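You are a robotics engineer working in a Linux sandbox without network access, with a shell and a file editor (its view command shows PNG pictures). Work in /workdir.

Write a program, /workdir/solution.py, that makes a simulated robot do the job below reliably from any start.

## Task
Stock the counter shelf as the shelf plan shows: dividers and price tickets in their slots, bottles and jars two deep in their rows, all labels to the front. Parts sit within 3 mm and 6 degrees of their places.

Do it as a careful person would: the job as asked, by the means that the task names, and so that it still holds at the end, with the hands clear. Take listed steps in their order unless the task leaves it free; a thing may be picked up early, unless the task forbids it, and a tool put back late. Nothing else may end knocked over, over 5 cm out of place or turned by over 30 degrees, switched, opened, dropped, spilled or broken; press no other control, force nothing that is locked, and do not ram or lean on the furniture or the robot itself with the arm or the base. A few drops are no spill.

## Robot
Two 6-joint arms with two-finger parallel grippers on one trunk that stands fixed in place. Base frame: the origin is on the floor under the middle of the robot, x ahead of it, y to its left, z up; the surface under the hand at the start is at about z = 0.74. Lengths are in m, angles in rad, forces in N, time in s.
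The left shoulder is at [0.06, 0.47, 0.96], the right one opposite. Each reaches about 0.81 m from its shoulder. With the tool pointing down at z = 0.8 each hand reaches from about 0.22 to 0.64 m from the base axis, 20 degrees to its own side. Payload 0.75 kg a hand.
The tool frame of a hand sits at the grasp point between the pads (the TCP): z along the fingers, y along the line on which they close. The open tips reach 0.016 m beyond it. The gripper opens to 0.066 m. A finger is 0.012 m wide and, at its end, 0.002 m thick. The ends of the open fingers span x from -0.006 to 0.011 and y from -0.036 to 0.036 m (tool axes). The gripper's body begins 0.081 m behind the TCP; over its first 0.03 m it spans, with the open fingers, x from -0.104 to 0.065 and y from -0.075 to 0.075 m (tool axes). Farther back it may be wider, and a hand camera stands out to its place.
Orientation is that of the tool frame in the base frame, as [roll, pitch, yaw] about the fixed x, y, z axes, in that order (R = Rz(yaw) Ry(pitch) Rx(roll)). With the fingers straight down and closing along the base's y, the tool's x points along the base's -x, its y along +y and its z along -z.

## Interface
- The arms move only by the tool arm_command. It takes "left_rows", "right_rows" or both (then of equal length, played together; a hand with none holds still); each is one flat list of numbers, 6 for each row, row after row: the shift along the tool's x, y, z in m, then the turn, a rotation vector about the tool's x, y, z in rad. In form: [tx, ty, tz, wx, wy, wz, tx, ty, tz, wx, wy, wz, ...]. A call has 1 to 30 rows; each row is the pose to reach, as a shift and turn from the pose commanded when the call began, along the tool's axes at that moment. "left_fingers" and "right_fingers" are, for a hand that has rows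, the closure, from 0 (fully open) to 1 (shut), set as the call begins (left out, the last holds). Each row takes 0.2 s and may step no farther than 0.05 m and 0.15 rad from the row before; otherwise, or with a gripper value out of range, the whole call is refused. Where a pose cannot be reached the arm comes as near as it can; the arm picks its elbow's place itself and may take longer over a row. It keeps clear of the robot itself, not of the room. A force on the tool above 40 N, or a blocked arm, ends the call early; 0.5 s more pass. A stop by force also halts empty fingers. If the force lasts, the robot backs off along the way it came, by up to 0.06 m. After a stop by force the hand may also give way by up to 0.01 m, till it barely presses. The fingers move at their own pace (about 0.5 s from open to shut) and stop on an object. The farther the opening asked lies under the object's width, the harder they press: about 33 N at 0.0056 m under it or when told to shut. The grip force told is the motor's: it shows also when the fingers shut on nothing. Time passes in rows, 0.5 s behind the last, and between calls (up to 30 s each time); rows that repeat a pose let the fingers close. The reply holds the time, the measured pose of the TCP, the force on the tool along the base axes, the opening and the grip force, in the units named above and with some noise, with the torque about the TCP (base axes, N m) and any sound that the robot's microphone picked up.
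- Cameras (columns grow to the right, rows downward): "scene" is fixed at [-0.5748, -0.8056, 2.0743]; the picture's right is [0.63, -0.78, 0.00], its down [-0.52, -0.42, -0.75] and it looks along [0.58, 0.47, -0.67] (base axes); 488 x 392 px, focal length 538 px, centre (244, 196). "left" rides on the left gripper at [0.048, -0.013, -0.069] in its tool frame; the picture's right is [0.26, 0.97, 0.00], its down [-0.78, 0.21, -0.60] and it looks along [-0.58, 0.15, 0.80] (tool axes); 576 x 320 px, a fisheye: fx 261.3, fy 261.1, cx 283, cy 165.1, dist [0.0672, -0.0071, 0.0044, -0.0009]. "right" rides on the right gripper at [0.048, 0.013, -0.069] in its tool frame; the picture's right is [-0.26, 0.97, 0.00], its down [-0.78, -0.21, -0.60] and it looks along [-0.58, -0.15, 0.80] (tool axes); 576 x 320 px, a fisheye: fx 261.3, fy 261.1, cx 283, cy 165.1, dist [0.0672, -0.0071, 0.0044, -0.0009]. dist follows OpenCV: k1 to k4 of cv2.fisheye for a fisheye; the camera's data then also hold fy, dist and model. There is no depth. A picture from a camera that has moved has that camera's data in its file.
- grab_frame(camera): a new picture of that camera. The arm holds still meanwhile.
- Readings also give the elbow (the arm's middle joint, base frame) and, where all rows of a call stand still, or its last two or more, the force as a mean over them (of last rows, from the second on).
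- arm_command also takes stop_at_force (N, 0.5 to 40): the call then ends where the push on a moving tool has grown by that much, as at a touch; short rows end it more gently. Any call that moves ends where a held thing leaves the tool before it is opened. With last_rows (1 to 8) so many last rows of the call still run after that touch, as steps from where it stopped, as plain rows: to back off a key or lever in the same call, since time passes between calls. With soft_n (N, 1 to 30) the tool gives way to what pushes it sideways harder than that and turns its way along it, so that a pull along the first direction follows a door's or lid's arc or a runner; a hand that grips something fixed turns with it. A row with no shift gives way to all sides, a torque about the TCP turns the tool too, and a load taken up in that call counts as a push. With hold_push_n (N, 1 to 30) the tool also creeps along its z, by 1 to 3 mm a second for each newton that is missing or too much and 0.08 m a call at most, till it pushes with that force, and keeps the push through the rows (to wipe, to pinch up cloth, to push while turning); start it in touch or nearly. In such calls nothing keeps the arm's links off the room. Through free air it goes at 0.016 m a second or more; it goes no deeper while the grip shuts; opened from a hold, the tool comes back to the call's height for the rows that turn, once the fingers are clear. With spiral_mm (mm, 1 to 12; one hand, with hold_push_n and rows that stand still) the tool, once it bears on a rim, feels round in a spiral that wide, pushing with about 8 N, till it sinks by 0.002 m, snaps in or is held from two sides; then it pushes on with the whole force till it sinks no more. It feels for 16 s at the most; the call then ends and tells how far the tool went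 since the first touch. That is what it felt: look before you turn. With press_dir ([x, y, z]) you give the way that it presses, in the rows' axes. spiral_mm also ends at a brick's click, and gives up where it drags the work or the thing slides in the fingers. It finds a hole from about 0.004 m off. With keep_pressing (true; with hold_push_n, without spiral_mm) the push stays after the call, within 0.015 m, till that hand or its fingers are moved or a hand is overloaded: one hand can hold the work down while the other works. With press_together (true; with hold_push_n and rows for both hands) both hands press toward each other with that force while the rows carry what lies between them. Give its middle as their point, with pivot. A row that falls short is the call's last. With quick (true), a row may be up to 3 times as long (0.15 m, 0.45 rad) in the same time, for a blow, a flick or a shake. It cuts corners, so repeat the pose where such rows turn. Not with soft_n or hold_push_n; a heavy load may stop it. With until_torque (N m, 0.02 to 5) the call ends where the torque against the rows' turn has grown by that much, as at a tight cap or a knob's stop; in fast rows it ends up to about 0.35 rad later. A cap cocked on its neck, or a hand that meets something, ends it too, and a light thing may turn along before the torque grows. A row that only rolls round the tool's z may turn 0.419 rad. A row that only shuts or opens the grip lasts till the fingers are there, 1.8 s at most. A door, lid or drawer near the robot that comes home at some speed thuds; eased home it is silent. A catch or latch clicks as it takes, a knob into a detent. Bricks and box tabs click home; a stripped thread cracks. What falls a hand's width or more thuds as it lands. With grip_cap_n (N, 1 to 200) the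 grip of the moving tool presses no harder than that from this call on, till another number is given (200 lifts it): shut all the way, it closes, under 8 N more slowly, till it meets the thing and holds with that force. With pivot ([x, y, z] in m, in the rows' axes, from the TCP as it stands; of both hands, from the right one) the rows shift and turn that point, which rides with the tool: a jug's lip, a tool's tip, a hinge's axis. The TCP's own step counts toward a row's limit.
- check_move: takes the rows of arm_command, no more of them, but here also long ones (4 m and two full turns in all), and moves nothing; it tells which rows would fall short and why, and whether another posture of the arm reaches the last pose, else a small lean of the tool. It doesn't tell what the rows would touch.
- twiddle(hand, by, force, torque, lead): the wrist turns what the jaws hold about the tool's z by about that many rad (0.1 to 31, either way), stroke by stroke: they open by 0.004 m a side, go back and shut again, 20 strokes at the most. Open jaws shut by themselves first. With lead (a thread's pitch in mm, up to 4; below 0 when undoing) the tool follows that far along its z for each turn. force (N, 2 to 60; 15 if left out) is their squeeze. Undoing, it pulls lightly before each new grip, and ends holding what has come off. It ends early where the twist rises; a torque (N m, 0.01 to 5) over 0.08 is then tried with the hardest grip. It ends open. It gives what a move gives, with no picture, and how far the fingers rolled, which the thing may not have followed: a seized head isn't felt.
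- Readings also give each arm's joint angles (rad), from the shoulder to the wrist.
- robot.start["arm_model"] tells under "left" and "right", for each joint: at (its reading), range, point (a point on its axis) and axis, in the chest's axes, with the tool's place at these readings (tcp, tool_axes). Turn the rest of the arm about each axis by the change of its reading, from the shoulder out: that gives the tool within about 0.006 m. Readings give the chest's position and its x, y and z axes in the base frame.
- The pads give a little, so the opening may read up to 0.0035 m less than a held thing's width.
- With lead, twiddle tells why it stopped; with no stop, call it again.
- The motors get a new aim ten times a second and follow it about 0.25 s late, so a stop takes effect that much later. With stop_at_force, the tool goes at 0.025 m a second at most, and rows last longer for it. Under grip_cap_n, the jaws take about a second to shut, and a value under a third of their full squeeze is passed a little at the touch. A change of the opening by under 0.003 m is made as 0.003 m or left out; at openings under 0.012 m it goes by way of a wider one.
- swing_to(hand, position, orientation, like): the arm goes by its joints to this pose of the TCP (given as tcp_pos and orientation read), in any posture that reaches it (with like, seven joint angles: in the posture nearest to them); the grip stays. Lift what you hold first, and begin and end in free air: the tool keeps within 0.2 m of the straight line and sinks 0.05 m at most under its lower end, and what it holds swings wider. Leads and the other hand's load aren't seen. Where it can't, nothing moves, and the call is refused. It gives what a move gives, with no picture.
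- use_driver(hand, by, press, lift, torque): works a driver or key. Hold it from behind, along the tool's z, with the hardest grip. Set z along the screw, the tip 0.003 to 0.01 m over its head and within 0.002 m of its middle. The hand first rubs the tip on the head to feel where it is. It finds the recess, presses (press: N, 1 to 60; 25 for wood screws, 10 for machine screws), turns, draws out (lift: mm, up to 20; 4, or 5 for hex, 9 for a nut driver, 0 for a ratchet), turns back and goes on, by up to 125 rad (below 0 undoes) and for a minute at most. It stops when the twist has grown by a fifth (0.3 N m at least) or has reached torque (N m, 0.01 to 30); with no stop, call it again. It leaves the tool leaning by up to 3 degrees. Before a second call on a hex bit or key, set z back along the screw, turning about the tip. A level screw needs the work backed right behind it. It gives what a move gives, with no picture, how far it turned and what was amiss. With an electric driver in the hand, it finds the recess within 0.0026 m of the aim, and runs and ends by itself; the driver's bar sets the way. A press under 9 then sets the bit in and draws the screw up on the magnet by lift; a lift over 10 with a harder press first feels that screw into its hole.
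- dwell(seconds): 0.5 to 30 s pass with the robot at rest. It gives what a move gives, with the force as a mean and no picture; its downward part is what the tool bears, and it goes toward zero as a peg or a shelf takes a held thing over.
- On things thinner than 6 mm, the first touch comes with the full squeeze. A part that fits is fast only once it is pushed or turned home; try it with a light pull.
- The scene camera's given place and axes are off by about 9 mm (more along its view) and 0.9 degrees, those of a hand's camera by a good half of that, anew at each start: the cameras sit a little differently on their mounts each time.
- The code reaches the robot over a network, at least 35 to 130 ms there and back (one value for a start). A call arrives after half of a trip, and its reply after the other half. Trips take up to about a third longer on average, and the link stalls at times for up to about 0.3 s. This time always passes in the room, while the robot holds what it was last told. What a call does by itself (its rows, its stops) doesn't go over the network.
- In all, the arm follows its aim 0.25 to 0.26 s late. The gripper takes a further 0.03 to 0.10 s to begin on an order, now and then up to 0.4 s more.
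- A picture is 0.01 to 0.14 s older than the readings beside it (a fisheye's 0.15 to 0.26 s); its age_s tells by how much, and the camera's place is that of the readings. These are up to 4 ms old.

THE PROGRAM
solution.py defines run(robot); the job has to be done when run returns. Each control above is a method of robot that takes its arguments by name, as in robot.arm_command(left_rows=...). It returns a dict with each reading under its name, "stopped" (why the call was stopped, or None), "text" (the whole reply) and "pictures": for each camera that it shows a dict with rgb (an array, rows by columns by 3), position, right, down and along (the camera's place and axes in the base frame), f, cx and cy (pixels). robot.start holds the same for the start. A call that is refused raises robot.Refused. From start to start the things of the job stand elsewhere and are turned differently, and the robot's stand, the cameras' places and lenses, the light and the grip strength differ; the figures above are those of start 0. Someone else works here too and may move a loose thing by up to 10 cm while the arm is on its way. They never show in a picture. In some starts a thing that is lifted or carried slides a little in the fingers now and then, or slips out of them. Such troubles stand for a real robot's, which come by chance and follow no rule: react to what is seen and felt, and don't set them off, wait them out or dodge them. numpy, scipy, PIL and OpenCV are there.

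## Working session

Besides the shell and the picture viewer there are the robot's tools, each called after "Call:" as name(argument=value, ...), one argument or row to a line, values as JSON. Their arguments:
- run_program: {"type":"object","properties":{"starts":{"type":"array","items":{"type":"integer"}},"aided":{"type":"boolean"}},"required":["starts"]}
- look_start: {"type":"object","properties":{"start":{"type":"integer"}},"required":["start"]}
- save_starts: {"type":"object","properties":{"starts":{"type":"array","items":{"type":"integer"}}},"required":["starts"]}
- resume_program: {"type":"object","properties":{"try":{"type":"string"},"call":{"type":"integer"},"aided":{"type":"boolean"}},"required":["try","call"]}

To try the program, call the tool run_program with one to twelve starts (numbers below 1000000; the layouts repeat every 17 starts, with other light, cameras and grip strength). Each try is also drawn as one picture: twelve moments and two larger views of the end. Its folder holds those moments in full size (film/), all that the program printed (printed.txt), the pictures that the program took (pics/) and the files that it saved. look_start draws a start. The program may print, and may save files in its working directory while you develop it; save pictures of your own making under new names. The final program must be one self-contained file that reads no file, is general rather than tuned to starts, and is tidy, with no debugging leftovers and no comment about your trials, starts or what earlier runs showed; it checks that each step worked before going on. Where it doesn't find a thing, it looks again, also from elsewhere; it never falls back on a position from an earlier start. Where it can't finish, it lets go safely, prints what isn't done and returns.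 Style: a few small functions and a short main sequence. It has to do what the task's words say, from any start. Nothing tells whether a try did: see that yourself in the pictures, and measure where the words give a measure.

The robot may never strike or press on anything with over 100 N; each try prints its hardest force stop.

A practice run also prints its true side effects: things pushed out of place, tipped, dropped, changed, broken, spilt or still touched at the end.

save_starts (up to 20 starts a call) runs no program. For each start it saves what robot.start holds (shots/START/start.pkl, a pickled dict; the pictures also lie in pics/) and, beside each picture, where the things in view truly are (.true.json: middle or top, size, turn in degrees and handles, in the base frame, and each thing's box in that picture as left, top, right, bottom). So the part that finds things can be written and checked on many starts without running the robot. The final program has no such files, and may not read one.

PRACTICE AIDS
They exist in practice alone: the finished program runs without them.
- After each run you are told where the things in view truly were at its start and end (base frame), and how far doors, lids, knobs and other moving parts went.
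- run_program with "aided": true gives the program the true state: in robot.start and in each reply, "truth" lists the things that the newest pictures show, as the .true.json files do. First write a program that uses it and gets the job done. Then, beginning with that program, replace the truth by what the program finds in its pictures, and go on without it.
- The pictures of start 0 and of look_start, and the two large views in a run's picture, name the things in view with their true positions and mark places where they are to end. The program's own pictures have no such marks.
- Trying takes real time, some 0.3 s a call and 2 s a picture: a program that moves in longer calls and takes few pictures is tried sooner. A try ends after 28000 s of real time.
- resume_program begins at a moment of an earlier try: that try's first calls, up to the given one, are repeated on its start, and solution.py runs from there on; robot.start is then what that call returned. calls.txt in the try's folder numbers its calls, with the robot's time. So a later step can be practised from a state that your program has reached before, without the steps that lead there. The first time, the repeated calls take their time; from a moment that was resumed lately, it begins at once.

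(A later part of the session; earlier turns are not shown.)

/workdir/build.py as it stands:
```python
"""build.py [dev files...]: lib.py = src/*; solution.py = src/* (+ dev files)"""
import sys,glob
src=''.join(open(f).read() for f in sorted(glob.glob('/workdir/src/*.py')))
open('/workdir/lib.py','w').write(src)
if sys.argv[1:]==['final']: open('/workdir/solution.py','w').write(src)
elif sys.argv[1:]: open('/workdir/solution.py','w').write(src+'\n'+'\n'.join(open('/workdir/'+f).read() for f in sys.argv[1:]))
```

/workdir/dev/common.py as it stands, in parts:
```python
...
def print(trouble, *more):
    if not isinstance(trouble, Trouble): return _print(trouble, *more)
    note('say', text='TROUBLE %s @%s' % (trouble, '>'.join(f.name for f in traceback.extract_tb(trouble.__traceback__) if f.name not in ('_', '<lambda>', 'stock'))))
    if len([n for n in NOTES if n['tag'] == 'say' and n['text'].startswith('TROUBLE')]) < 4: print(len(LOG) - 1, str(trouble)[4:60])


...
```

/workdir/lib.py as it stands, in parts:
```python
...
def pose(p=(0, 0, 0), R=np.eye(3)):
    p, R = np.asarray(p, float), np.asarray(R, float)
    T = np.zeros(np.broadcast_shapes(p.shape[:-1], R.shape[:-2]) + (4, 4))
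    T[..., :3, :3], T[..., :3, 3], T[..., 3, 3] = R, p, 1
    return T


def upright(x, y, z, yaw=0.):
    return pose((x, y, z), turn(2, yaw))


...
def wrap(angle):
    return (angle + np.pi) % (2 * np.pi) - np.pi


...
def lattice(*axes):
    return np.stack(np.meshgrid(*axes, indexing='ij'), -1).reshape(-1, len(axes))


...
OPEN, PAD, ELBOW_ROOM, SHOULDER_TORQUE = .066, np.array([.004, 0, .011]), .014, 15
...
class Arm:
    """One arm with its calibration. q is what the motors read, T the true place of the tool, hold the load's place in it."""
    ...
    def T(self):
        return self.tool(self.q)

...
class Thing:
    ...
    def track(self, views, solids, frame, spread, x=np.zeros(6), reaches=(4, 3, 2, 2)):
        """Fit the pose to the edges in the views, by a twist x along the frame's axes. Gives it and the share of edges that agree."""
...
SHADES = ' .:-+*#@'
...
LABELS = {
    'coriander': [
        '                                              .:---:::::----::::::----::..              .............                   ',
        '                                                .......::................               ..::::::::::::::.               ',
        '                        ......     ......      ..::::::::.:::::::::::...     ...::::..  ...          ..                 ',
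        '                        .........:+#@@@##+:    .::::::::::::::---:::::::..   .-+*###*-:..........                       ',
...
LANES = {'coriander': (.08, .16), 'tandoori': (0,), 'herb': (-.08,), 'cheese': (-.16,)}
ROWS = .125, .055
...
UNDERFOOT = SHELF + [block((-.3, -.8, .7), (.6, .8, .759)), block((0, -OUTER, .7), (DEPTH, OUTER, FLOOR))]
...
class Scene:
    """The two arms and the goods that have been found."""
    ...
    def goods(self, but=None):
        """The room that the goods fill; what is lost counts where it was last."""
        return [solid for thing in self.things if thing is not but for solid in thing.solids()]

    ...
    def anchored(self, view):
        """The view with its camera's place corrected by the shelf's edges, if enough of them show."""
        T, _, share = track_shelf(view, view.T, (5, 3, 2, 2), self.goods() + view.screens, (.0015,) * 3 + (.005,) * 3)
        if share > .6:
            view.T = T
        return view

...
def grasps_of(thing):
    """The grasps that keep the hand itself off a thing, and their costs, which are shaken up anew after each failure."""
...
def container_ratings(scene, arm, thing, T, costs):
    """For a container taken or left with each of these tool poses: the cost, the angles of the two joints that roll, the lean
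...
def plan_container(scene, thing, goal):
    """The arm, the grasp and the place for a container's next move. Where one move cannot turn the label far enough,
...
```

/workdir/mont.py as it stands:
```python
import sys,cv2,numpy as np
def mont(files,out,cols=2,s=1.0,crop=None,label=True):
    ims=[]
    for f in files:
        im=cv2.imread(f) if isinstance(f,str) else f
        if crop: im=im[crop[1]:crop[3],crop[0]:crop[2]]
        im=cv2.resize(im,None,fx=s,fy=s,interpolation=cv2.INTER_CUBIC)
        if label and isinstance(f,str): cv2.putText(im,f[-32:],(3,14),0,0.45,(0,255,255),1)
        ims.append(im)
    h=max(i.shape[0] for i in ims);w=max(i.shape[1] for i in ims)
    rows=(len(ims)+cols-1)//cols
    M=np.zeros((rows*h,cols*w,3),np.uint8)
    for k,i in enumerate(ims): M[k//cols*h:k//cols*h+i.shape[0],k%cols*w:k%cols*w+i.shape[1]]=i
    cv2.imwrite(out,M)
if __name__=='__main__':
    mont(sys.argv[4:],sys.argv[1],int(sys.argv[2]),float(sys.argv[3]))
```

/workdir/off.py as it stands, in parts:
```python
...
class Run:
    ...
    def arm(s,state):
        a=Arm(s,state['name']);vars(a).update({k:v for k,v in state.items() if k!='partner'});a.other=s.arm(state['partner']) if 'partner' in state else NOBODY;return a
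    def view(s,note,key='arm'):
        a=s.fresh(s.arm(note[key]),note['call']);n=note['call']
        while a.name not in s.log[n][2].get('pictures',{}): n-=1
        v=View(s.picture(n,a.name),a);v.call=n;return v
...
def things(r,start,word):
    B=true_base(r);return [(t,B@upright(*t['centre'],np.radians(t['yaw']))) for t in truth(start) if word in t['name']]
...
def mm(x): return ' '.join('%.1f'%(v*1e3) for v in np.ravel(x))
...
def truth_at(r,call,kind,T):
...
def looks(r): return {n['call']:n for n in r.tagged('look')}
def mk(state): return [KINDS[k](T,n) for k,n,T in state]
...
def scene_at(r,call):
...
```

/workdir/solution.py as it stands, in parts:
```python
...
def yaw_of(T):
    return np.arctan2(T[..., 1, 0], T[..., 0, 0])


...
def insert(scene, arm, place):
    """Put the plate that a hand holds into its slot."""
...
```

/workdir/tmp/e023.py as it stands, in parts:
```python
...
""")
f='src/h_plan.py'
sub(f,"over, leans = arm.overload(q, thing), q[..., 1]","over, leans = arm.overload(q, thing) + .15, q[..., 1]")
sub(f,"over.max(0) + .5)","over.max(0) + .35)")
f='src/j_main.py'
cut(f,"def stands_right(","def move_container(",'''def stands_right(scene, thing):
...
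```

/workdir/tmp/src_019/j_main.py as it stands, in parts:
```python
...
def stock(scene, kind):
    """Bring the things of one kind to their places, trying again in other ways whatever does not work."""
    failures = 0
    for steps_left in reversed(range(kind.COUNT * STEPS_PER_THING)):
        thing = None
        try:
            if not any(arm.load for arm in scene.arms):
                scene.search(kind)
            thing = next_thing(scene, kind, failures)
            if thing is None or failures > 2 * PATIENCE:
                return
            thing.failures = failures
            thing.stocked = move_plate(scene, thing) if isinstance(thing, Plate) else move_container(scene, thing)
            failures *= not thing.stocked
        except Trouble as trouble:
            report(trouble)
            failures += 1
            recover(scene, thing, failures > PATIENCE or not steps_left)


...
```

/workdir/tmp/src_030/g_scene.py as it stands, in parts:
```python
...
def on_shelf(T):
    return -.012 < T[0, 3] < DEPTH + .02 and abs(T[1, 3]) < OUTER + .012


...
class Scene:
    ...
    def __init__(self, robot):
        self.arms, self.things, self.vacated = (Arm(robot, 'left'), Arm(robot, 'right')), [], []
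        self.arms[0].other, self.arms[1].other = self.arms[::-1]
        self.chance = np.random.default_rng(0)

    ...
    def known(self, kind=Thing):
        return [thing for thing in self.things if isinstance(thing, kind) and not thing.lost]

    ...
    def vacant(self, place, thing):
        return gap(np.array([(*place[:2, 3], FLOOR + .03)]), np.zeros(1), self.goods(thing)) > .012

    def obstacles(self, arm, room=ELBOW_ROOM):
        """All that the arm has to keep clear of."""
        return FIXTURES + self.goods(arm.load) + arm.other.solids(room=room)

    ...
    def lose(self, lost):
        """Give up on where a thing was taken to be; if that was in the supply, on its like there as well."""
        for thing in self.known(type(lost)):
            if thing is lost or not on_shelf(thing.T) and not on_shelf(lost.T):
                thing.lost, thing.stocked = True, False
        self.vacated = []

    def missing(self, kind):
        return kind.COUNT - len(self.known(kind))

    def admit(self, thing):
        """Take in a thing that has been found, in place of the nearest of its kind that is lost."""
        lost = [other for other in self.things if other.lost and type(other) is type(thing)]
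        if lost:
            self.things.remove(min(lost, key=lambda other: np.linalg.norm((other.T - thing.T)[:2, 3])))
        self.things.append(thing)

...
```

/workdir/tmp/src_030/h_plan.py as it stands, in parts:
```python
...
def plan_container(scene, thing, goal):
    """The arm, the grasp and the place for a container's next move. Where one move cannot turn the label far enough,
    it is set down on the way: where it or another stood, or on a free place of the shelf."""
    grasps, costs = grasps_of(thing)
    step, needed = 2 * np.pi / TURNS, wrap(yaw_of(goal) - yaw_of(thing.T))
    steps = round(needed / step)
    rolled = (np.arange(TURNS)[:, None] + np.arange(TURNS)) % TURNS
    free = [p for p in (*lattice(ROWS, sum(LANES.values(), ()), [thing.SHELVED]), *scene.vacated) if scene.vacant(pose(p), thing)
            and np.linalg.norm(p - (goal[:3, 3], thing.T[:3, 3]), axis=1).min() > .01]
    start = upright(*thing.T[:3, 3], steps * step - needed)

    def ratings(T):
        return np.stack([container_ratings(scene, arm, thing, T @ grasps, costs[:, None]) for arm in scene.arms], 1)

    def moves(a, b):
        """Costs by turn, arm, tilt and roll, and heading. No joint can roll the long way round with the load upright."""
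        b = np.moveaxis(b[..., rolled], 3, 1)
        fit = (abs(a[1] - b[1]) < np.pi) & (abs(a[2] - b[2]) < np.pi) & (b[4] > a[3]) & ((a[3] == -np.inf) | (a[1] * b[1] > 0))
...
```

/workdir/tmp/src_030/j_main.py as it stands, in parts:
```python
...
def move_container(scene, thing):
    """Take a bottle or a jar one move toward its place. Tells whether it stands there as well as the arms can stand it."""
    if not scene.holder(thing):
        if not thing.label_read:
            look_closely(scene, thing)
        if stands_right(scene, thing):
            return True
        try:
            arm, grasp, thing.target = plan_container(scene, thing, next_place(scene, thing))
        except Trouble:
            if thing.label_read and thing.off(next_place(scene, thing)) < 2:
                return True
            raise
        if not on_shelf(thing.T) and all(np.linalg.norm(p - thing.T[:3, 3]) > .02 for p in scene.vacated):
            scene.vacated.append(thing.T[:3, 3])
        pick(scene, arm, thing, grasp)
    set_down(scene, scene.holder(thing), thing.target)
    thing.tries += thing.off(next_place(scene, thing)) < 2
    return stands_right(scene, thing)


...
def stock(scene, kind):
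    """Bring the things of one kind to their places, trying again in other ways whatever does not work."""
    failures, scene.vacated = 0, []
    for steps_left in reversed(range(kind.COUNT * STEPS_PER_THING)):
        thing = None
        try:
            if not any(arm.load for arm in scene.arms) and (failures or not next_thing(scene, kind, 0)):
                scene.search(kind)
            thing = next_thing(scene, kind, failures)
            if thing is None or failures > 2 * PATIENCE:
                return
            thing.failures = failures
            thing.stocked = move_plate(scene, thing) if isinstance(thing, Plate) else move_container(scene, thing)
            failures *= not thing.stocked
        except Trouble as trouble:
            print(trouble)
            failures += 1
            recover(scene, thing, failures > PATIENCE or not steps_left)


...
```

```bash
cd /workdir
cp solution.py tmp/final_031.py; ls runs/031_start197 runs/031_start197/film | head -40; grep -n -i "left the tool\|stop" runs/031_start197/calls.txt | head; sed -n 1,5p runs/031_start197/calls.txt | cut -c1-200; cat dev/rec.py dev/common.py dev/full.py; cat off.py | head -120
```

```text
runs/031_start197:
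calls.txt
film
film.png
pics
printed.txt
solution.py

runs/031_start197/film:
00_0s.png
01_96s.png
02_178s.png
03_359s.png
04_698s.png
05_963s.png
06_1321s.png
07_1626s.png
08_2220s.png
09_3039s.png
10_3368s.png
11_3738s.png
1 0.8 s swing_to
2 1.7 s swing_to
3 3.5 s swing_to
4 5.3 s swing_to
5 7.6 s swing_to
import pickle, traceback, time
np.set_printoptions(precision=4, suppress=True, linewidth=200)
LOG = []
NOTES = []


class Recorder:
    def __init__(self, robot):
        self.robot, self.start, self.Refused = robot, robot.start, robot.Refused
        self.keep('start', {}, robot.start)

    def keep(self, name, args, reply):
        r = dict(reply)
        r['pictures'] = {k: {a: b for a, b in p.items() if a != 'rgb'} for k, p in (reply.get('pictures') or {}).items()}
        LOG.append((name, args, r))

    def __getattr__(self, name):
        def call(**args):
            try:
                reply = getattr(self.robot, name)(**args)
            except self.robot.Refused as e:
                LOG.append((name, args, {'refused': str(e)}))
                raise
            self.keep(name, dict(args), reply)
            return reply
        return call


def note(tag, **what):
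    NOTES.append(dict(what, tag=tag, call=len(LOG) - 1))


def arm_state(a, first=True):
    if first:
        return dict(arm_state(a, False), partner=arm_state(a.other, False))
    return {k: np.copy(v) if isinstance(v, np.ndarray) else v for k, v in vars(a).items() if k in ('name', 'base', 'offset', 'mount', 'q', 'opening', 'command', 'heading', 'bias', 'target', 'hold')}


def recorded(main):
    def run(robot):
        try:
            main(Recorder(robot))
        except Exception:
            t = traceback.format_exc(); note("crash", text=t); print(t.strip().split("\n")[-1][:150])
        finally:
            pickle.dump((LOG, NOTES), open('log.pkl', 'wb'))
    return run



rad = np.radians
SCENE = []


def mm(x):
    return ' '.join('%.1f' % (v * 1e3) for v in np.ravel(x))


def tw(x):
    return mm(x[:3]) + '/' + ' '.join('%.1f' % v for v in np.degrees(x[3:]))


def things_state():
    return [(type(t).__name__, t.name, t.T.copy()) for s in SCENE for t in s.things]


def hook(owner, name):
    def wrap_it(new):
        old = getattr(owner, name) if not isinstance(owner, dict) else owner[name]
        f = lambda *a, **k: new(old, *a, **k)
        owner.__setitem__(name, f) if isinstance(owner, dict) else setattr(owner, name, f)
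    return wrap_it


@hook(Scene, '__init__')
def _(old, self, robot):
    old(self, robot); SCENE[:] = [self]


@hook(Arm, 'look')
def _(old, self):
    import sys
    v = old(self); v.call = len(LOG) - 1
    names, f = [], sys._getframe()
    while f:
        if f.f_code.co_name not in ('_', '<lambda>', 'look_again', '<listcomp>'): names.append(f.f_code.co_name)
        f = f.f_back
    note('look', why=names[0], arm=arm_state(self), things=things_state())
    return v


@hook(Scene, 'prepare')
def _(old, self):
    old(self)
    for a in self.arms: note('cal', arm=arm_state(a))


@hook(Scene, 'sort_out')
def _(old, self, kind, views, count, middle, z):
    t = time.process_time(); out = old(self, kind, views, count, middle, z)
    note('sort', kind=kind.__name__, views=[v.call for v in views], count=count, things=things_state(), found=[(t.name, t.T.copy()) for t in out], cpu=time.process_time() - t)
    return out


def say(*a):
    note('say', text=' '.join(map(str, a)))


@hook(globals(), 'refine')
def _(old, scene, thing, views, frame=None):
    import sys
    h = scene.holder(thing); T0 = thing.T.copy(); why = sys._getframe(2).f_code.co_name
    rec = dict(why=why, kind=type(thing).__name__, name=thing.name, index=scene.things.index(thing), before=T0, views=[v.call for v in views], frame=frame,
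               holder=h and arm_state(h), things=things_state())
    try:
        old(scene, thing, views, frame)
    finally:
        note('refine', after=thing.T.copy(), share=SHARE[0], **rec)


SHARE = [0]


@hook(Thing, 'track')
def _(old, *a, **k):
    out = old(*a, **k); SHARE[0] = out[1]; return out


@hook(Container, 'read_label')
def _(old, self, views, solids=()):
    out = old(self, views, solids); note('label', kind=type(self).__name__, name=self.name, angle=out[0], score=out[1], T=self.T.copy(), views=[v.call for v in views]); return out


@hook(Arm, 'settle')
def _(old, self, target, point, within, *a, **k):
    n = len(LOG); old(self, target, point, within, *a, **k)
    note('settle', ok=np.linalg.norm(self.miss(target, point) / within) < 1 + .07 * (len(LOG) - n - 1), calls=len(LOG) - n, miss=self.miss(target, point), arm=arm_state(self), load=self.load and type(self.load).__name__)


@hook(Arm, 'follow')
def _(old, self, path, *a, **k):
    old(self, path, *a, **k); note('follow', name=self.name, q=self.q, target=self.target, command=self.command, heading=self.heading, bias=self.bias, load=self.load and type(self.load).__name__)


for _name in 'move_plate', 'move_container':
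    @hook(globals(), _name)
    def _(old, scene, thing):
        note('move', kind=type(thing).__name__, name=thing.name, T=thing.T.copy())
        ok = False
        try:
            ok = old(scene, thing); return ok
        finally:
            place = min(thing.places(), key=thing.off)
            note('moved', kind=type(thing).__name__, name=thing.name, T=thing.T.copy(), stocked=bool(ok), off=min(between(np.array(thing.ways(place)), thing.T), key=np.linalg.norm))


_print = print


def print(trouble, *more):
    if not isinstance(trouble, Trouble): return _print(trouble, *more)
    note('say', text='TROUBLE %s @%s' % (trouble, '>'.join(f.name for f in traceback.extract_tb(trouble.__traceback__) if f.name not in ('_', '<lambda>', 'stock'))))
    if len([n for n in NOTES if n['tag'] == 'say' and n['text'].startswith('TROUBLE')]) < 4: print(len(LOG) - 1, str(trouble)[4:60])


@hook(globals(), 'slide_in')
def _(old, arm, slot):
    n = len(LOG); ok = old(arm, slot); say('slide', arm.name[0], ok, len(LOG) - n); return ok


@hook(globals(), 'pick')
def _(old, scene, arm, thing, grasp):
    T = thing.T @ grasp
    say('pick', arm.name[0], 'tilt %.0f heading %.0f' % (np.degrees(np.arccos(-T[2, 2])), np.degrees(np.arctan2(T[1, 2], T[0, 2]))), 'cam', 'under' if T[2, 0] < 0 else 'over')
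    old(scene, arm, thing, grasp)
_run = run


@recorded
def run(robot):
    try:
        _run(robot)
    finally:
        print(' '.join(n['kind'][0] + '-+'[int(n['stocked'])] for n in NOTES if n['tag'] == 'moved'))
        robot.grab_frame(camera='scene')
"""offline helpers"""
from lib import *
import pickle,glob,json,os
from mont import mont
np.set_printoptions(precision=4,suppress=True,linewidth=200)
class NOBODY:
    solids=staticmethod(lambda:[])
class Run:
    def __init__(s,d):
        s.dir=d if d.startswith('/') else '/workdir/runs/'+d;s.log,s.notes=pickle.load(open(s.dir+'/log.pkl','rb'));s.start=s.log[0][2]
        files=sorted([f for f in glob.glob(s.dir+'/pics/*.png') if not os.path.basename(f).startswith('000')],key=lambda f:int(os.path.basename(f).split('_')[0]))
        calls=[i for i,l in enumerate(s.log) if l[0]=='grab_frame'];s.files=dict(zip(calls[::-1],files[::-1]))
    def picture(s,n,name):
        p=dict(s.log[n][2]['pictures'][name]);p['rgb']=cv2.imread(s.files[n])[...,::-1].copy();return p
    def arm(s,state):
        a=Arm(s,state['name']);vars(a).update({k:v for k,v in state.items() if k!='partner'});a.other=s.arm(state['partner']) if 'partner' in state else NOBODY;return a
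    def view(s,note,key='arm'):
        a=s.fresh(s.arm(note[key]),note['call']);n=note['call']
        while a.name not in s.log[n][2].get('pictures',{}): n-=1
        v=View(s.picture(n,a.name),a);v.call=n;return v
    def fresh(s,a,n):
        while 'left_tcp_pos' not in s.log[n][2]: n-=1
        for x in a,a.other:
            if x is not NOBODY: x.read(s.log[n][2])
        return a
    def tagged(s,tag,name=None): return [n for n in s.notes if n['tag']==tag and (name is None or n['arm']['name']==name)]
def bgr(v,s=1,gamma=1):
    im=(255*(v.rgb[...,::-1].clip(0,255)/255)**gamma).astype(np.uint8)
    return cv2.resize(im,None,fx=s,fy=s,interpolation=cv2.INTER_CUBIC) if s!=1 else np.ascontiguousarray(im)
def dots(im,uv,s=1,c=(0,255,0),r=1):
    for u in np.reshape(uv,(-1,2)): cv2.circle(im,tuple(np.int32((u+.5)*s).tolist()),r,c,-1)
    return im
def truth(start):
    T={}
    for f in glob.glob(f'/workdir/shots/{start%17}/pics/*.true.json'):
        for t in json.load(open(f))['things']: T[(t['name'],tuple(t['centre']))]=t
    return list(T.values())
def true_base(r):
    l,rr=[r.arm(r.tagged('cal',h)[-1]['arm']).shoulder for h in('left','right')]
    d=l-rr;yaw=np.arctan2(d[1],d[0])-np.pi/2;m=(l+rr)/2
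    return upright(m[0],m[1],0,yaw)@pose((-.06,0,0))
def things(r,start,word):
    B=true_base(r);return [(t,B@upright(*t['centre'],np.radians(t['yaw']))) for t in truth(start) if word in t['name']]
def zoom(v,P,f=900,w=500,h=400,gamma=.7):
    "upright pinhole picture toward P; returns image and a projector"
    e=v.T[:3,3];z=unit(np.array(P)-e);x=np.cross(z,Z) if abs(z[2])<.97 else np.cross(z,X)*-1;x=unit(x);R=np.c_[x,np.cross(z,x),z]
    g=np.stack(np.meshgrid((np.arange(w)-w/2)/f,(np.arange(h)-h/2)/f),-1);g=np.concatenate([g,np.ones((h,w,1))],-1)@R.T
    uv=v.project(e+g).astype(np.float32);im=cv2.remap(bgr(v,1,gamma),uv,None,cv2.INTER_CUBIC)
    def pr(Q):
        Q=(np.asarray(Q)-e)@R;return Q[...,:2]/Q[...,2:]*f+(w/2,h/2)
    return im,pr
SURVEYS={int(d.split('start')[1]):d for d in sorted(glob.glob('/workdir/runs/00[78]_start*'))}
def sheet(r,notes,out='/workdir/tmp/a.png',cols=4,s=1,crop=None,draw=None):
    ims=[]
    for n in notes:
        v=r.view(n);im=bgr(v,s,.75)
        if draw: draw(im,v,n)
        if crop: im=np.ascontiguousarray(im[crop[1]*s:crop[3]*s,crop[0]*s:crop[2]*s])
        cv2.putText(im,'%d %s'%(n['call'],n['tag']),(3,14),0,.5,(0,255,255),1);ims.append(im)
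    mont(ims,out,cols)
def shelf_at(r):
    p=inv(true_base(r))[:2,3]*1e3;return np.array([np.round((p[0]-30)/50)*50+30,np.round((p[1]-25)/50)*50+25])/1e3
def mm(x): return ' '.join('%.1f'%(v*1e3) for v in np.ravel(x))
def tw(x): return mm(x[:3])+'/'+' '.join('%.1f'%v for v in np.degrees(x[3:]))
KINDS={k.__name__:k for k in(Divider,Ticket,Bottle,Jar)}
def truth_at(r,call,kind,T):
    "true pose (top middle, upright assumed) of the thing nearest to T at this call"
    if not hasattr(r,'shelf'): r.shelf=shelf_at(r)
    L=r.log[call][2].get('truth')
    if not L: return None
    k=KINDS[kind];c=apply(T,(0,0,-k.HEIGHT/2));best=None
    for t in L:
        if kind.lower() in t['name']:
            p=np.array(t['centre'])-(*r.shelf,0)
            if best is None or np.linalg.norm(p-c)<np.linalg.norm(best[0]-c): best=p,t
    return best and (c-best[0],np.degrees(wrap(yaw_of(T)-np.radians(best[1]['yaw']))) if k is not Divider else np.degrees(wrap(2*(yaw_of(T)-np.radians(best[1]['yaw'])))/2),best[1])
def looks(r): return {n['call']:n for n in r.tagged('look')}
def mk(state): return [KINDS[k](T,n) for k,n,T in state]
def overlay(r,n,size=(450,340),which='after',gamma=.7):
    "zoomed pictures of a refine note, with the fitted edges"
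    th=mk(n['things']);t=th.pop(n['index']);t.T=n[which];S=UNDERFOOT+[s for o in th for s in o.solids()];out=[];L=looks(r)
    for c in n['views']:
        v=r.view(L[c]);P=apply(t.T,(0,0,-t.HEIGHT/2));d=np.linalg.norm(P-v.T[:3,3])
        im,pr=zoom(v,P,min(size)*d/(max(t.HEIGHT,getattr(t,'LENGTH',0)*.8)+.04),*size,gamma)
        e=t.visible_edges(v,t.T,S)
        if len(e):
            uv,nr,st=find_edges(v,e,inv(t.T)@v.T,2);ok=(st>2.5)&(abs(((uv-v.project(apply(t.T,e[:,:3])))*nr).sum(1))<1.2)
            dots(im,pr(apply(t.T,e[ok,:3]))-.5,1,(0,255,0),1);dots(im,pr(apply(t.T,e[~ok,:3]))-.5,1,(0,0,255),1)
        cv2.putText(im,'%d %s %s %.2f'%(c,L[c]['arm']['name'][0],n['why'],n['share']),(3,14),0,.5,(0,255,255),1);out.append(im)
    return out
def scene_at(r,call):
    "offline scene as of the last look at or before this call, with the arms as at this call"
    n=[n for n in r.tagged('look') if n['call']<=call][-1];sc=Scene(r);sc.things=mk(n['things'])
    for a in sc.arms:
        st=n['arm'] if n['arm']['name']==a.name else n['arm']['partner'];vars(a).update({k:v for k,v in st.items() if k!='partner'})
        a.open_view=r.view([x for x in r.tagged('look',a.name) if x['why']=='calibrate'][-1])
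    for m in r.notes:
        if n['call']<=m['call']<=call and m['tag']=='refine':
            sc.things[m['index']].T=m['after']
    for m in r.tagged('follow'):
        if m['call']<=call:
            a=sc.arms[m['name']=='right'];a.q,a.target,a.command=m['q'],m['target'],m['command']
    return sc
```

View /workdir/runs/031_start197/film.png

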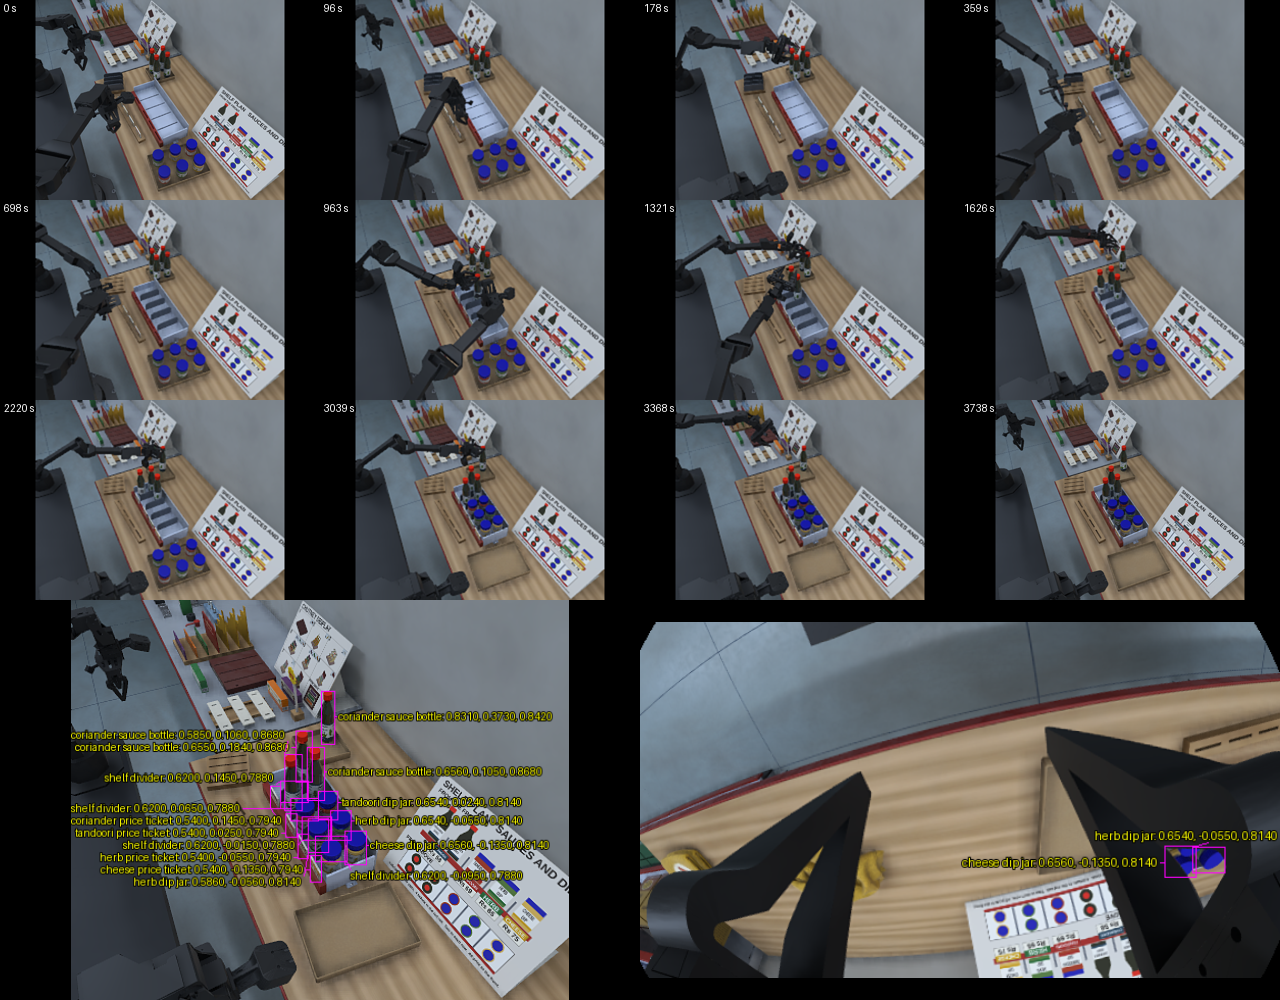

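```bash
cd /workdir && export OMP_NUM_THREADS=1 OPENBLAS_NUM_THREADS=1 && python3 build.py >/dev/null; cp tmp/final_031.py solution.py; cat > tmp/f1.py <<'E'
import sys; sys.path.insert(0,'/workdir')
from off import *
r=Run('030_start180')
for n in r.notes:
    if n['tag'] in('move','moved') and n['kind']=='Bottle': print(n['call'],n['tag'],mm(n['T'][:3,3]),'%.0f'%np.degrees(yaw_of(n['T'])))
    if n['tag']=='say' and 'pick' in n['text'] and n['call']>330: print('    ',n['call'],n['text'])
E
python3 tmp/f1.py | head -50
```

```text
     344 pick l tilt 5 heading -75 cam over
     374 pick l tilt 40 heading -85 cam under
398 move 215.4 276.6 940.8 -0
     402 pick l tilt 80 heading -4 cam over
423 moved 124.1 80.9 966.1 -89
423 move 219.5 353.1 940.8 0
     427 pick l tilt 70 heading -26 cam over
448 moved 55.6 159.4 967.0 -127
448 move 55.6 159.4 967.0 -127
     448 pick l tilt 80 heading -72 cam over
470 moved 124.6 159.9 966.9 -90
470 move 291.4 272.6 941.0 0
     475 pick l tilt 80 heading -23 cam under
496 moved 219.2 352.5 942.2 -110
496 move 219.2 352.5 942.2 -110
     496 pick l tilt 80 heading -0 cam over
522 moved 55.3 78.7 966.7 -90
522 move 295.2 349.0 941.2 -0
     527 pick l tilt 80 heading 7 cam under
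551 moved 218.5 353.1 941.4 -105
551 move 218.5 353.1 941.4 -105
     551 pick l tilt 70 heading -25 cam over
576 moved 55.0 159.8 966.8 -176
576 move 55.0 159.8 966.8 -176
     576 pick l tilt 50 heading -71 cam under
600 moved 57.1 160.0 966.3 -90
600 move 57.1 160.0 966.3 -90
     600 pick l tilt 40 heading -0 cam under
621 moved 54.7 157.8 967.0 -88
621 move 54.7 157.8 967.0 -88
     621 pick l tilt 40 heading 2 cam under
643 moved 55.0 158.3 966.4 -91
     646 pick r tilt 70 heading 59 cam under
     680 pick r tilt 50 heading -11 cam over
     706 pick r tilt 70 heading 48 cam under
     731 pick r tilt 50 heading 49 cam over
     762 pick r tilt 40 heading 33 cam over
     788 pick r tilt 40 heading -1 cam under
```

```bash
cd /workdir && export OMP_NUM_THREADS=1 OPENBLAS_NUM_THREADS=1 && cat > tmp/f2.py <<'E'
import sys; sys.path.insert(0,'/workdir')
from off import *
import lib,time
r=Run('030_start180')
sc=scene_at(r,526)
B=[t for t in sc.things if isinstance(t,Bottle)]
for t in B: print(mm(t.T[:3,3]),np.degrees(yaw_of(t.T)))
t=max(B,key=lambda t:t.T[0,3]); arm=sc.arms[0]
print(arm.shoulder,arm.offset)
T0=t.T.copy()
goal=upright(.055,.16,.966,-np.pi/2)
for vac in ([],[np.array([.215,.277,.941]),np.array([.219,.353,.941]),np.array([.291,.273,.941])]):
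  sc.vacated=vac
  for dx in (0,.004,.007,.012,.02,.03):
    t.T=upright(T0[0,3]+dx,T0[1,3],T0[2,3],np.radians(-64))
    grasps,costs=grasps_of(t)
    R=container_ratings(sc,arm,t,pose(t.T[:3,3])@grasps,costs[:,None])
    ok=np.isfinite(R[0])
    t0=time.time()
    try:
        a,g,tg=plan_container(sc,t,goal); T=t.T@g
        res='tilt %.0f heading %.0f -> %s %.0f'%(np.degrees(np.arccos(-T[2,2])),np.degrees(np.arctan2(T[1,2],T[0,2])),mm(tg[:3,3]),np.degrees(yaw_of(tg)))
    except Trouble as e: res=str(e)
    print(len(vac),dx,ok.sum(),'kept',R[3][ok].min() if ok.any() else None,res,'%.0fs'%(time.time()-t0))
E
python3 tmp/f2.py
```

```text
124.1 80.9 966.1 -89.39040643665867
124.6 159.9 966.9 -90.48478623998874
55.3 78.7 966.7 -89.66098618552728
295.2 349.0 941.2 -2.412688443048245e-07
[-0.4745  0.4488  0.9614] [ 0.     -0.0008 -0.0031  0.0522 -0.0226  0.0242]
0 0 45 kept 1.0416694 tilt 80 heading -19 -> 295.2 349.0 941.2 -75 1s
0 0.004 41 kept 1.064974 tilt 80 heading 1 -> 299.2 349.0 941.2 -50 1s
0 0.007 39 kept 1.0809035 tilt 80 heading 1 -> 302.2 349.0 941.2 -50 1s
0 0.012 29 kept 1.1094564 tilt 70 heading -14 -> 307.2 349.0 941.2 -70 1s
0 0.02 14 kept 1.1625715 no hand can bring the coriander bottle to its place 0s
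0 0.03 0 kept None no hand can bring the coriander bottle to its place 0s
3 0 45 kept 1.0416694 tilt 80 heading 6 -> 219.0 353.0 941.0 -25 1s
3 0.004 41 kept 1.064974 tilt 80 heading 6 -> 219.0 353.0 941.0 -25 0s
3 0.007 39 kept 1.0809035 tilt 80 heading 6 -> 219.0 353.0 941.0 -25 0s
3 0.012 29 kept 1.1094564 tilt 80 heading 1 -> 219.0 353.0 941.0 -20 0s
3 0.02 14 kept 1.1625715 tilt 80 heading -14 -> 291.0 273.0 941.0 -85 0s
3 0.03 0 kept None no hand can bring the coriander bottle to its place 0s
```

```bash
cd /workdir && export OMP_NUM_THREADS=1 OPENBLAS_NUM_THREADS=1 && cat > tmp/e.py <<'E'
import sys; sys.path.insert(0,'tmp'); from ed import *
sub('src/g_scene.py',"self.arms, self.things, self.vacated = (Arm(robot, 'left'), Arm(robot, 'right')), [], []","self.arms, self.things, self.vacated = (Arm(robot, 'left'), Arm(robot, 'right')), [], {Bottle: [], Jar: []}")
sub('src/g_scene.py',"""                thing.lost, thing.stocked = True, False
        self.vacated = []
""","""                thing.lost, thing.stocked = True, False
""")
sub('src/g_scene.py','''        """Take in a thing that has been found, in place of the nearest of its kind that is lost."""
        lost = [other for other in self.things if other.lost and type(other) is type(thing)]
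        if lost:
            self.things.remove(min(lost, key=lambda other: np.linalg.norm((other.T - thing.T)[:2, 3])))
''','''        """Take in a thing that has been found, in place of the nearest of its kind that is lost. If it has moved far in the supply,
        its tray may have moved with it, and the spots that were free there are no longer known."""
        lost = {other: np.linalg.norm((other.T - thing.T)[:2, 3]) for other in self.things if other.lost and type(other) is type(thing)}
        if lost:
            self.things.remove(min(lost, key=lost.get))
            if min(lost.values()) > .03 and not on_shelf(thing.T):
                self.vacated[type(thing)] = []
''')
sub('src/g_scene.py','''    def obstacles(self, arm, room=ELBOW_ROOM):''','''    def stations(self, thing):
        """Where a container may be set down on its way: the shelf's free places and, if none is missing, where its like stood."""
        spots = [] if self.missing(type(thing)) else self.vacated[type(thing)]
        return [p for p in (*lattice(ROWS, sum(LANES.values(), ()), [thing.SHELVED]), *spots) if self.vacant(pose(p), thing)]

    def vacate(self, thing):
        spots = self.vacated[type(thing)]
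        if not on_shelf(thing.T) and all(np.linalg.norm(p - thing.T[:3, 3]) > .02 for p in spots):
            spots.append(thing.T[:3, 3])

    def obstacles(self, arm, room=ELBOW_ROOM):''')
sub('src/h_plan.py','''    free = [p for p in (*lattice(ROWS, sum(LANES.values(), ()), [thing.SHELVED]), *scene.vacated) if scene.vacant(pose(p), thing)
            and np.linalg.norm(p - (goal[:3, 3], thing.T[:3, 3]), axis=1).min() > .01]
''','''    free = [p for p in scene.stations(thing) if np.linalg.norm(p - (goal[:3, 3], thing.T[:3, 3]), axis=1).min() > .01]
''')
sub('src/j_main.py','''        if not on_shelf(thing.T) and all(np.linalg.norm(p - thing.T[:3, 3]) > .02 for p in scene.vacated):
            scene.vacated.append(thing.T[:3, 3])
''','''        scene.vacate(thing)
''')
sub('src/j_main.py',"failures, scene.vacated = 0, []","failures = 0")
E
python3 tmp/e.py; grep -n vacate src/*.py; cat tmp/d5.py; cat tmp/e3.py
```

```text
src/g_scene.py:22:        self.arms, self.things, self.vacated = (Arm(robot, 'left'), Arm(robot, 'right')), [], {Bottle: [], Jar: []}
src/g_scene.py:44:        spots = [] if self.missing(type(thing)) else self.vacated[type(thing)]
src/g_scene.py:47:    def vacate(self, thing):
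src/g_scene.py:48:        spots = self.vacated[type(thing)]
src/g_scene.py:113:                self.vacated[type(thing)] = []
src/j_main.py:55:        scene.vacate(thing)
"label yaw error (est - true) by name and situation; position bias"
import sys;sys.path.insert(0,'/workdir')
from off import *
D={};Pz={}
for g in sys.argv[1].split(','):
  for d in sorted(glob.glob('/workdir/runs/'+g)):
    r=Run(d);why=None
    for n in r.notes:
        if n['tag']=='refine':
            why=n['why']
            if n['kind'] in('Jar','Bottle') and why in('set_down','review'):
                tr=truth_at(r,n['call'],n['kind'],n['after'])
                if tr and np.linalg.norm(tr[0])<.006 and on_shelf(n['after']): Pz.setdefault((n['kind'],why),[]).append(tr[0]*1e3)
        if n['tag']=='label' and n['score']>.6:
            T=n['T']@upright(0,0,0,n['angle']);tr=truth_at(r,n['call'],n['kind'],T)
            if tr and np.linalg.norm(tr[0])<.008: D.setdefault((n['name'],why,bool(on_shelf(T))),[]).append(tr[1])
for k in sorted(D):
    v=np.array(D[k]);print(k,len(v),'mean %.1f sd %.1f'%(v.mean(),v.std()),np.percentile(v,[0,5,50,95,100]).round(1))
for k in sorted(Pz):
    v=np.array(Pz[k]);print(k,len(v),v.mean(0).round(2),v.std(0).round(2))
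"labels read in the review views"
import sys;sys.path.insert(0,'/workdir')
from off import *
D={}
for d in sorted(glob.glob('/workdir/runs/'+sys.argv[1])):
    r=Run(d);L=looks(r);R=[n for n in r.tagged('refine') if n['why']=='review'];R=[n for n in R if n['call']==R[0]['call']]
    th=mk(R[-1]['things']);sc=Scene(r);sc.things=th;V=[sc.anchored(r.view(L[c])) for c in R[0]['views']]
    for t in th:
        if isinstance(t,Container) and on_shelf(t.T):
            a,s=t.read_label(V,UNDERFOOT+sc.goods(t));tr=truth_at(r,R[0]['call'],type(t).__name__,t.T)
            ok=tr and np.linalg.norm(tr[0])<.006
            D.setdefault((t.name[:3],int(t.T[0,3]>.09),round(t.T[1,3],2)),[]).append((s,np.degrees(a),tr[1] if ok else np.nan))
pickle.dump(D,open('/workdir/tmp/e3.pkl','wb'))
for k in sorted(D):
    v=np.array(D[k]);g=(v[:,0]>.55)&(abs(v[:,1])<12)
    print(k,'score',np.percentile(v[:,0],[0,50,100]).round(2),'good',g.sum(),'/',len(v),'corr',v[g,1].round(0),'prior rms %.1f read mean %.1f sd %.1f'%(np.sqrt(np.mean(v[:,2]**2)),np.mean(v[g,1]+v[g,2]),np.std(v[g,1]+v[g,2])))
```

```bash
cd /workdir && export OMP_NUM_THREADS=1 OPENBLAS_NUM_THREADS=1 && python3 build.py >/dev/null; cp tmp/final_031.py solution.py; python3 tmp/d5.py '030_*'; cat > tmp/f3.py <<'E'
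import sys;sys.path.insert(0,'/workdir')
from off import *
for d in sys.argv[1:]:
    r=Run(d);why=None
    for n in r.notes:
        if n['tag']=='refine': why=n['why']
        if n['tag']=='label' and n['kind']=='Jar' and on_shelf(n['T']) and n['T'][0,3]>.09:
            tr=truth_at(r,n['call'],n['kind'],n['T'])
            if tr and np.linalg.norm(tr[0])<.05: print(d[-3:],n['call'],why,n['name'],mm(n['T'][:2,3]),'est %.1f read %+.1f score %.2f true %.1f'%(np.degrees(yaw_of(n['T'])),np.degrees(n['angle']),n['score'],tr[2]['yaw']))
E
python3 tmp/f3.py 030_start168 030_start184
```

```text
('cheese', 'inspect', True) 14 mean -1.7 sd 2.6 [-7.6 -7.5 -1.2  0.8  0.9]
('cheese', 'look_closely', False) 13 mean 0.2 sd 0.5 [-0.4 -0.4  0.6  0.6  0.6]
('cheese', 'review', True) 2 mean -0.1 sd 0.5 [-0.7 -0.6 -0.1  0.3  0.4]
('cheese', 'set_down', True) 6 mean 0.6 sd 0.9 [-0.5 -0.5  0.7  1.7  1.7]
('coriander', 'inspect', False) 6 mean -0.5 sd 1.8 [-4.2 -3.4  0.1  1.   1. ]
('coriander', 'inspect', True) 71 mean -0.1 sd 1.6 [-5.  -3.  -0.2  2.6  3.2]
('coriander', 'look_closely', False) 48 mean 0.4 sd 1.1 [-2. -1.  0.  2.  3.]
('coriander', 'review', True) 58 mean 0.3 sd 1.1 [-1.8 -1.6  0.2  2.   3.3]
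('coriander', 'set_down', False) 5 mean 0.4 sd 0.4 [-0.  -0.   0.2  1.   1.1]
('coriander', 'set_down', True) 69 mean -0.6 sd 1.3 [-6.  -2.1 -0.6  1.   3.2]
('herb', 'inspect', True) 25 mean -0.8 sd 1.8 [-5.2 -4.1 -0.4  1.6  1.6]
('herb', 'look_closely', False) 26 mean -0.0 sd 0.6 [-1.4 -0.4 -0.4  0.6  0.6]
('herb', 'review', True) 9 mean -0.7 sd 0.9 [-2.3 -2.3 -0.   0.1  0.1]
('herb', 'set_down', True) 10 mean 0.5 sd 0.9 [-1.1 -1.1  0.6  1.7  1.8]
('tandoori', 'inspect', True) 14 mean -0.1 sd 1.4 [-3.2 -2.5  0.1  2.   2.4]
('tandoori', 'look_closely', False) 14 mean 0.1 sd 0.5 [-0.4 -0.4  0.1  0.6  0.6]
('tandoori', 'look_closely', True) 1 mean -0.4 sd 0.0 [-0.4 -0.4 -0.4 -0.4 -0.4]
('tandoori', 'review', True) 9 mean -0.0 sd 0.5 [-1.  -0.9  0.   0.6  0.7]
('tandoori', 'set_down', True) 14 mean -0.1 sd 1.4 [-3.1 -2.3 -0.3  2.3  3. ]
('Bottle', 'review') 60 [-0.29 -0.25  0.52] [0.42 0.49 0.28]
('Bottle', 'set_down') 72 [-0.17 -0.05  0.29] [0.67 0.72 0.48]
('Jar', 'review') 60 [-0.26 -0.12  0.85] [0.29 0.36 0.38]
('Jar', 'set_down') 53 [-0.09 -0.11  0.69] [0.5  0.55 0.51]
168 525 inspect tandoori 125.9 0.3 est -90.2 read -1.4 score 0.92 true -94.0
168 535 set_down tandoori 125.5 1.0 est -90.6 read -1.4 score 0.88 true -95.0
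168 573 inspect herb 126.1 -79.5 est -90.0 read +1.6 score 0.72 true -90.0
168 584 set_down herb 124.3 -79.6 est -90.1 read +1.6 score 0.56 true -89.0
168 623 inspect cheese 125.6 -158.9 est -90.0 read +0.6 score 0.78 true -90.0
168 631 set_down cheese 124.5 -159.4 est -89.9 read +81.6 score 0.39 true -90.0
168 721 review tandoori 125.8 0.6 est -91.6 read -3.4 score 0.64 true -95.0
168 721 review herb 124.3 -79.7 est -88.9 read -3.4 score 0.47 true -89.0
168 721 review cheese 125.5 -159.3 est -89.9 read +177.6 score 0.41 true -90.0
184 551 inspect herb 126.4 -79.3 est -89.9 read +1.6 score 0.92 true -86.0
184 561 set_down herb 126.2 -80.6 est -90.3 read +4.6 score 0.54 true -86.0
184 576 inspect tandoori 124.7 0.8 est -89.8 read +1.6 score 0.94 true -89.0
184 584 set_down tandoori 126.9 -0.1 est -89.7 read -2.4 score 0.87 true -89.0
184 607 look_closely tandoori 127.2 0.5 est -0.0 read -70.4 score 0.89 true -70.0
184 618 inspect tandoori 125.1 -0.2 est -89.7 read +1.6 score 0.92 true -86.0
184 629 set_down tandoori 126.2 0.1 est -89.5 read +1.6 score 0.81 true -86.0
184 646 inspect cheese 125.8 -158.6 est -89.9 read -1.4 score 0.89 true -90.0
184 655 set_down cheese 123.5 -159.8 est -90.0 read -0.4 score 0.78 true -90.0
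184 772 review herb 125.9 -80.7 est -90.3 read +4.6 score 0.59 true -86.0
184 772 review cheese 124.7 -159.3 est -90.3 read +0.6 score 0.39 true -90.0
184 772 review tandoori 125.6 0.0 est -88.3 read +2.6 score 0.75 true -86.0
```

```bash
cd /workdir && export OMP_NUM_THREADS=1 OPENBLAS_NUM_THREADS=1 && cat > tmp/f4.py <<'E'
"label readings with a pose fitted to each view"
import sys;sys.path.insert(0,'/workdir')
from off import *
out=[]
def read(t,views,S,spread):
    pattern = np.array([[SHADES.index(c) for c in row] for row in LABELS[t.name]], float)
    pattern = gaussian_filter1d(pattern.repeat(3, 1), 1.2, mode='wrap')
    patterns = np.array([np.roll(pattern, shift, 1) for shift in range(-180, 180)])
    res=[]
    for v in views:
        c=type(t)(t.T,t.name);sh=0
        if spread: c.T,sh=t.track([v],S,t.T,spread)
        ink,weight=c.ink(v,S)
        a, b = (x - (x * weight).sum(-1, keepdims=True) / (weight.sum(-1, keepdims=True) + 1e-9) for x in (patterns, ink))
        match = (a * b * weight).sum((1, 2)) / np.sqrt((a * a * weight).sum((1, 2)) * (b * b * weight).sum() + 1e-9)
        res.append((match,weight.sum(),(weight>0).sum(),sh,np.degrees(wrap(yaw_of(c.T)-yaw_of(t.T)))))
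    return res
for d in sorted(glob.glob('/workdir/runs/'+sys.argv[1])):
    r=Run(d);L=looks(r);last=None;cache={}
    for n in r.notes:
        if n['tag']=='refine': last=n
        if n['tag']=='label' and last['why'] in('inspect','set_down','review') and last['kind']==n['kind']:
            th=mk(last['things']);t=th.pop(last['index']);t.T=n['T'];t.name=n['name'];sc=Scene(r);sc.things=th+[t]
            tr=truth_at(r,n['call'],n['kind'],t.T)
            ok=tr and np.linalg.norm(tr[0])<.008
            V=[]
            for c in n['views']:
                if c not in cache: cache[c]=sc.anchored(r.view(L[c]))
                V.append(cache[c])
            S=UNDERFOOT+sc.goods(t)
            out.append(dict(run=d[-3:],call=n['call'],why=last['why'],name=t.name,T=t.T,prior=tr[1] if ok else np.nan,front=t.FRONT,
                 plain=read(t,V,S,None),fit=read(t,V,S,(.002,.002,.002,.005,.005,1e-4))))
pickle.dump(out,open(sys.argv[2],'wb'))
E
(timeout 560 python3 tmp/f4.py '030_start1[67]*' tmp/f4a.pkl; timeout 560 python3 tmp/f4.py '030_start18[0-2]' tmp/f4b.pkl) & timeout 560 python3 tmp/f4.py '030_start18[3-8]' tmp/f4c.pkl; wait; ls -la tmp/f4?.pkl
```

```text
-rw-r--r-- 1 agent agent 2267894 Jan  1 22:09 tmp/f4a.pkl
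-rw-r--r-- 1 agent agent 2966844 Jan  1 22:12 tmp/f4b.pkl
-rw-r--r-- 1 agent agent 5763485 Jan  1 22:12 tmp/f4c.pkl
```

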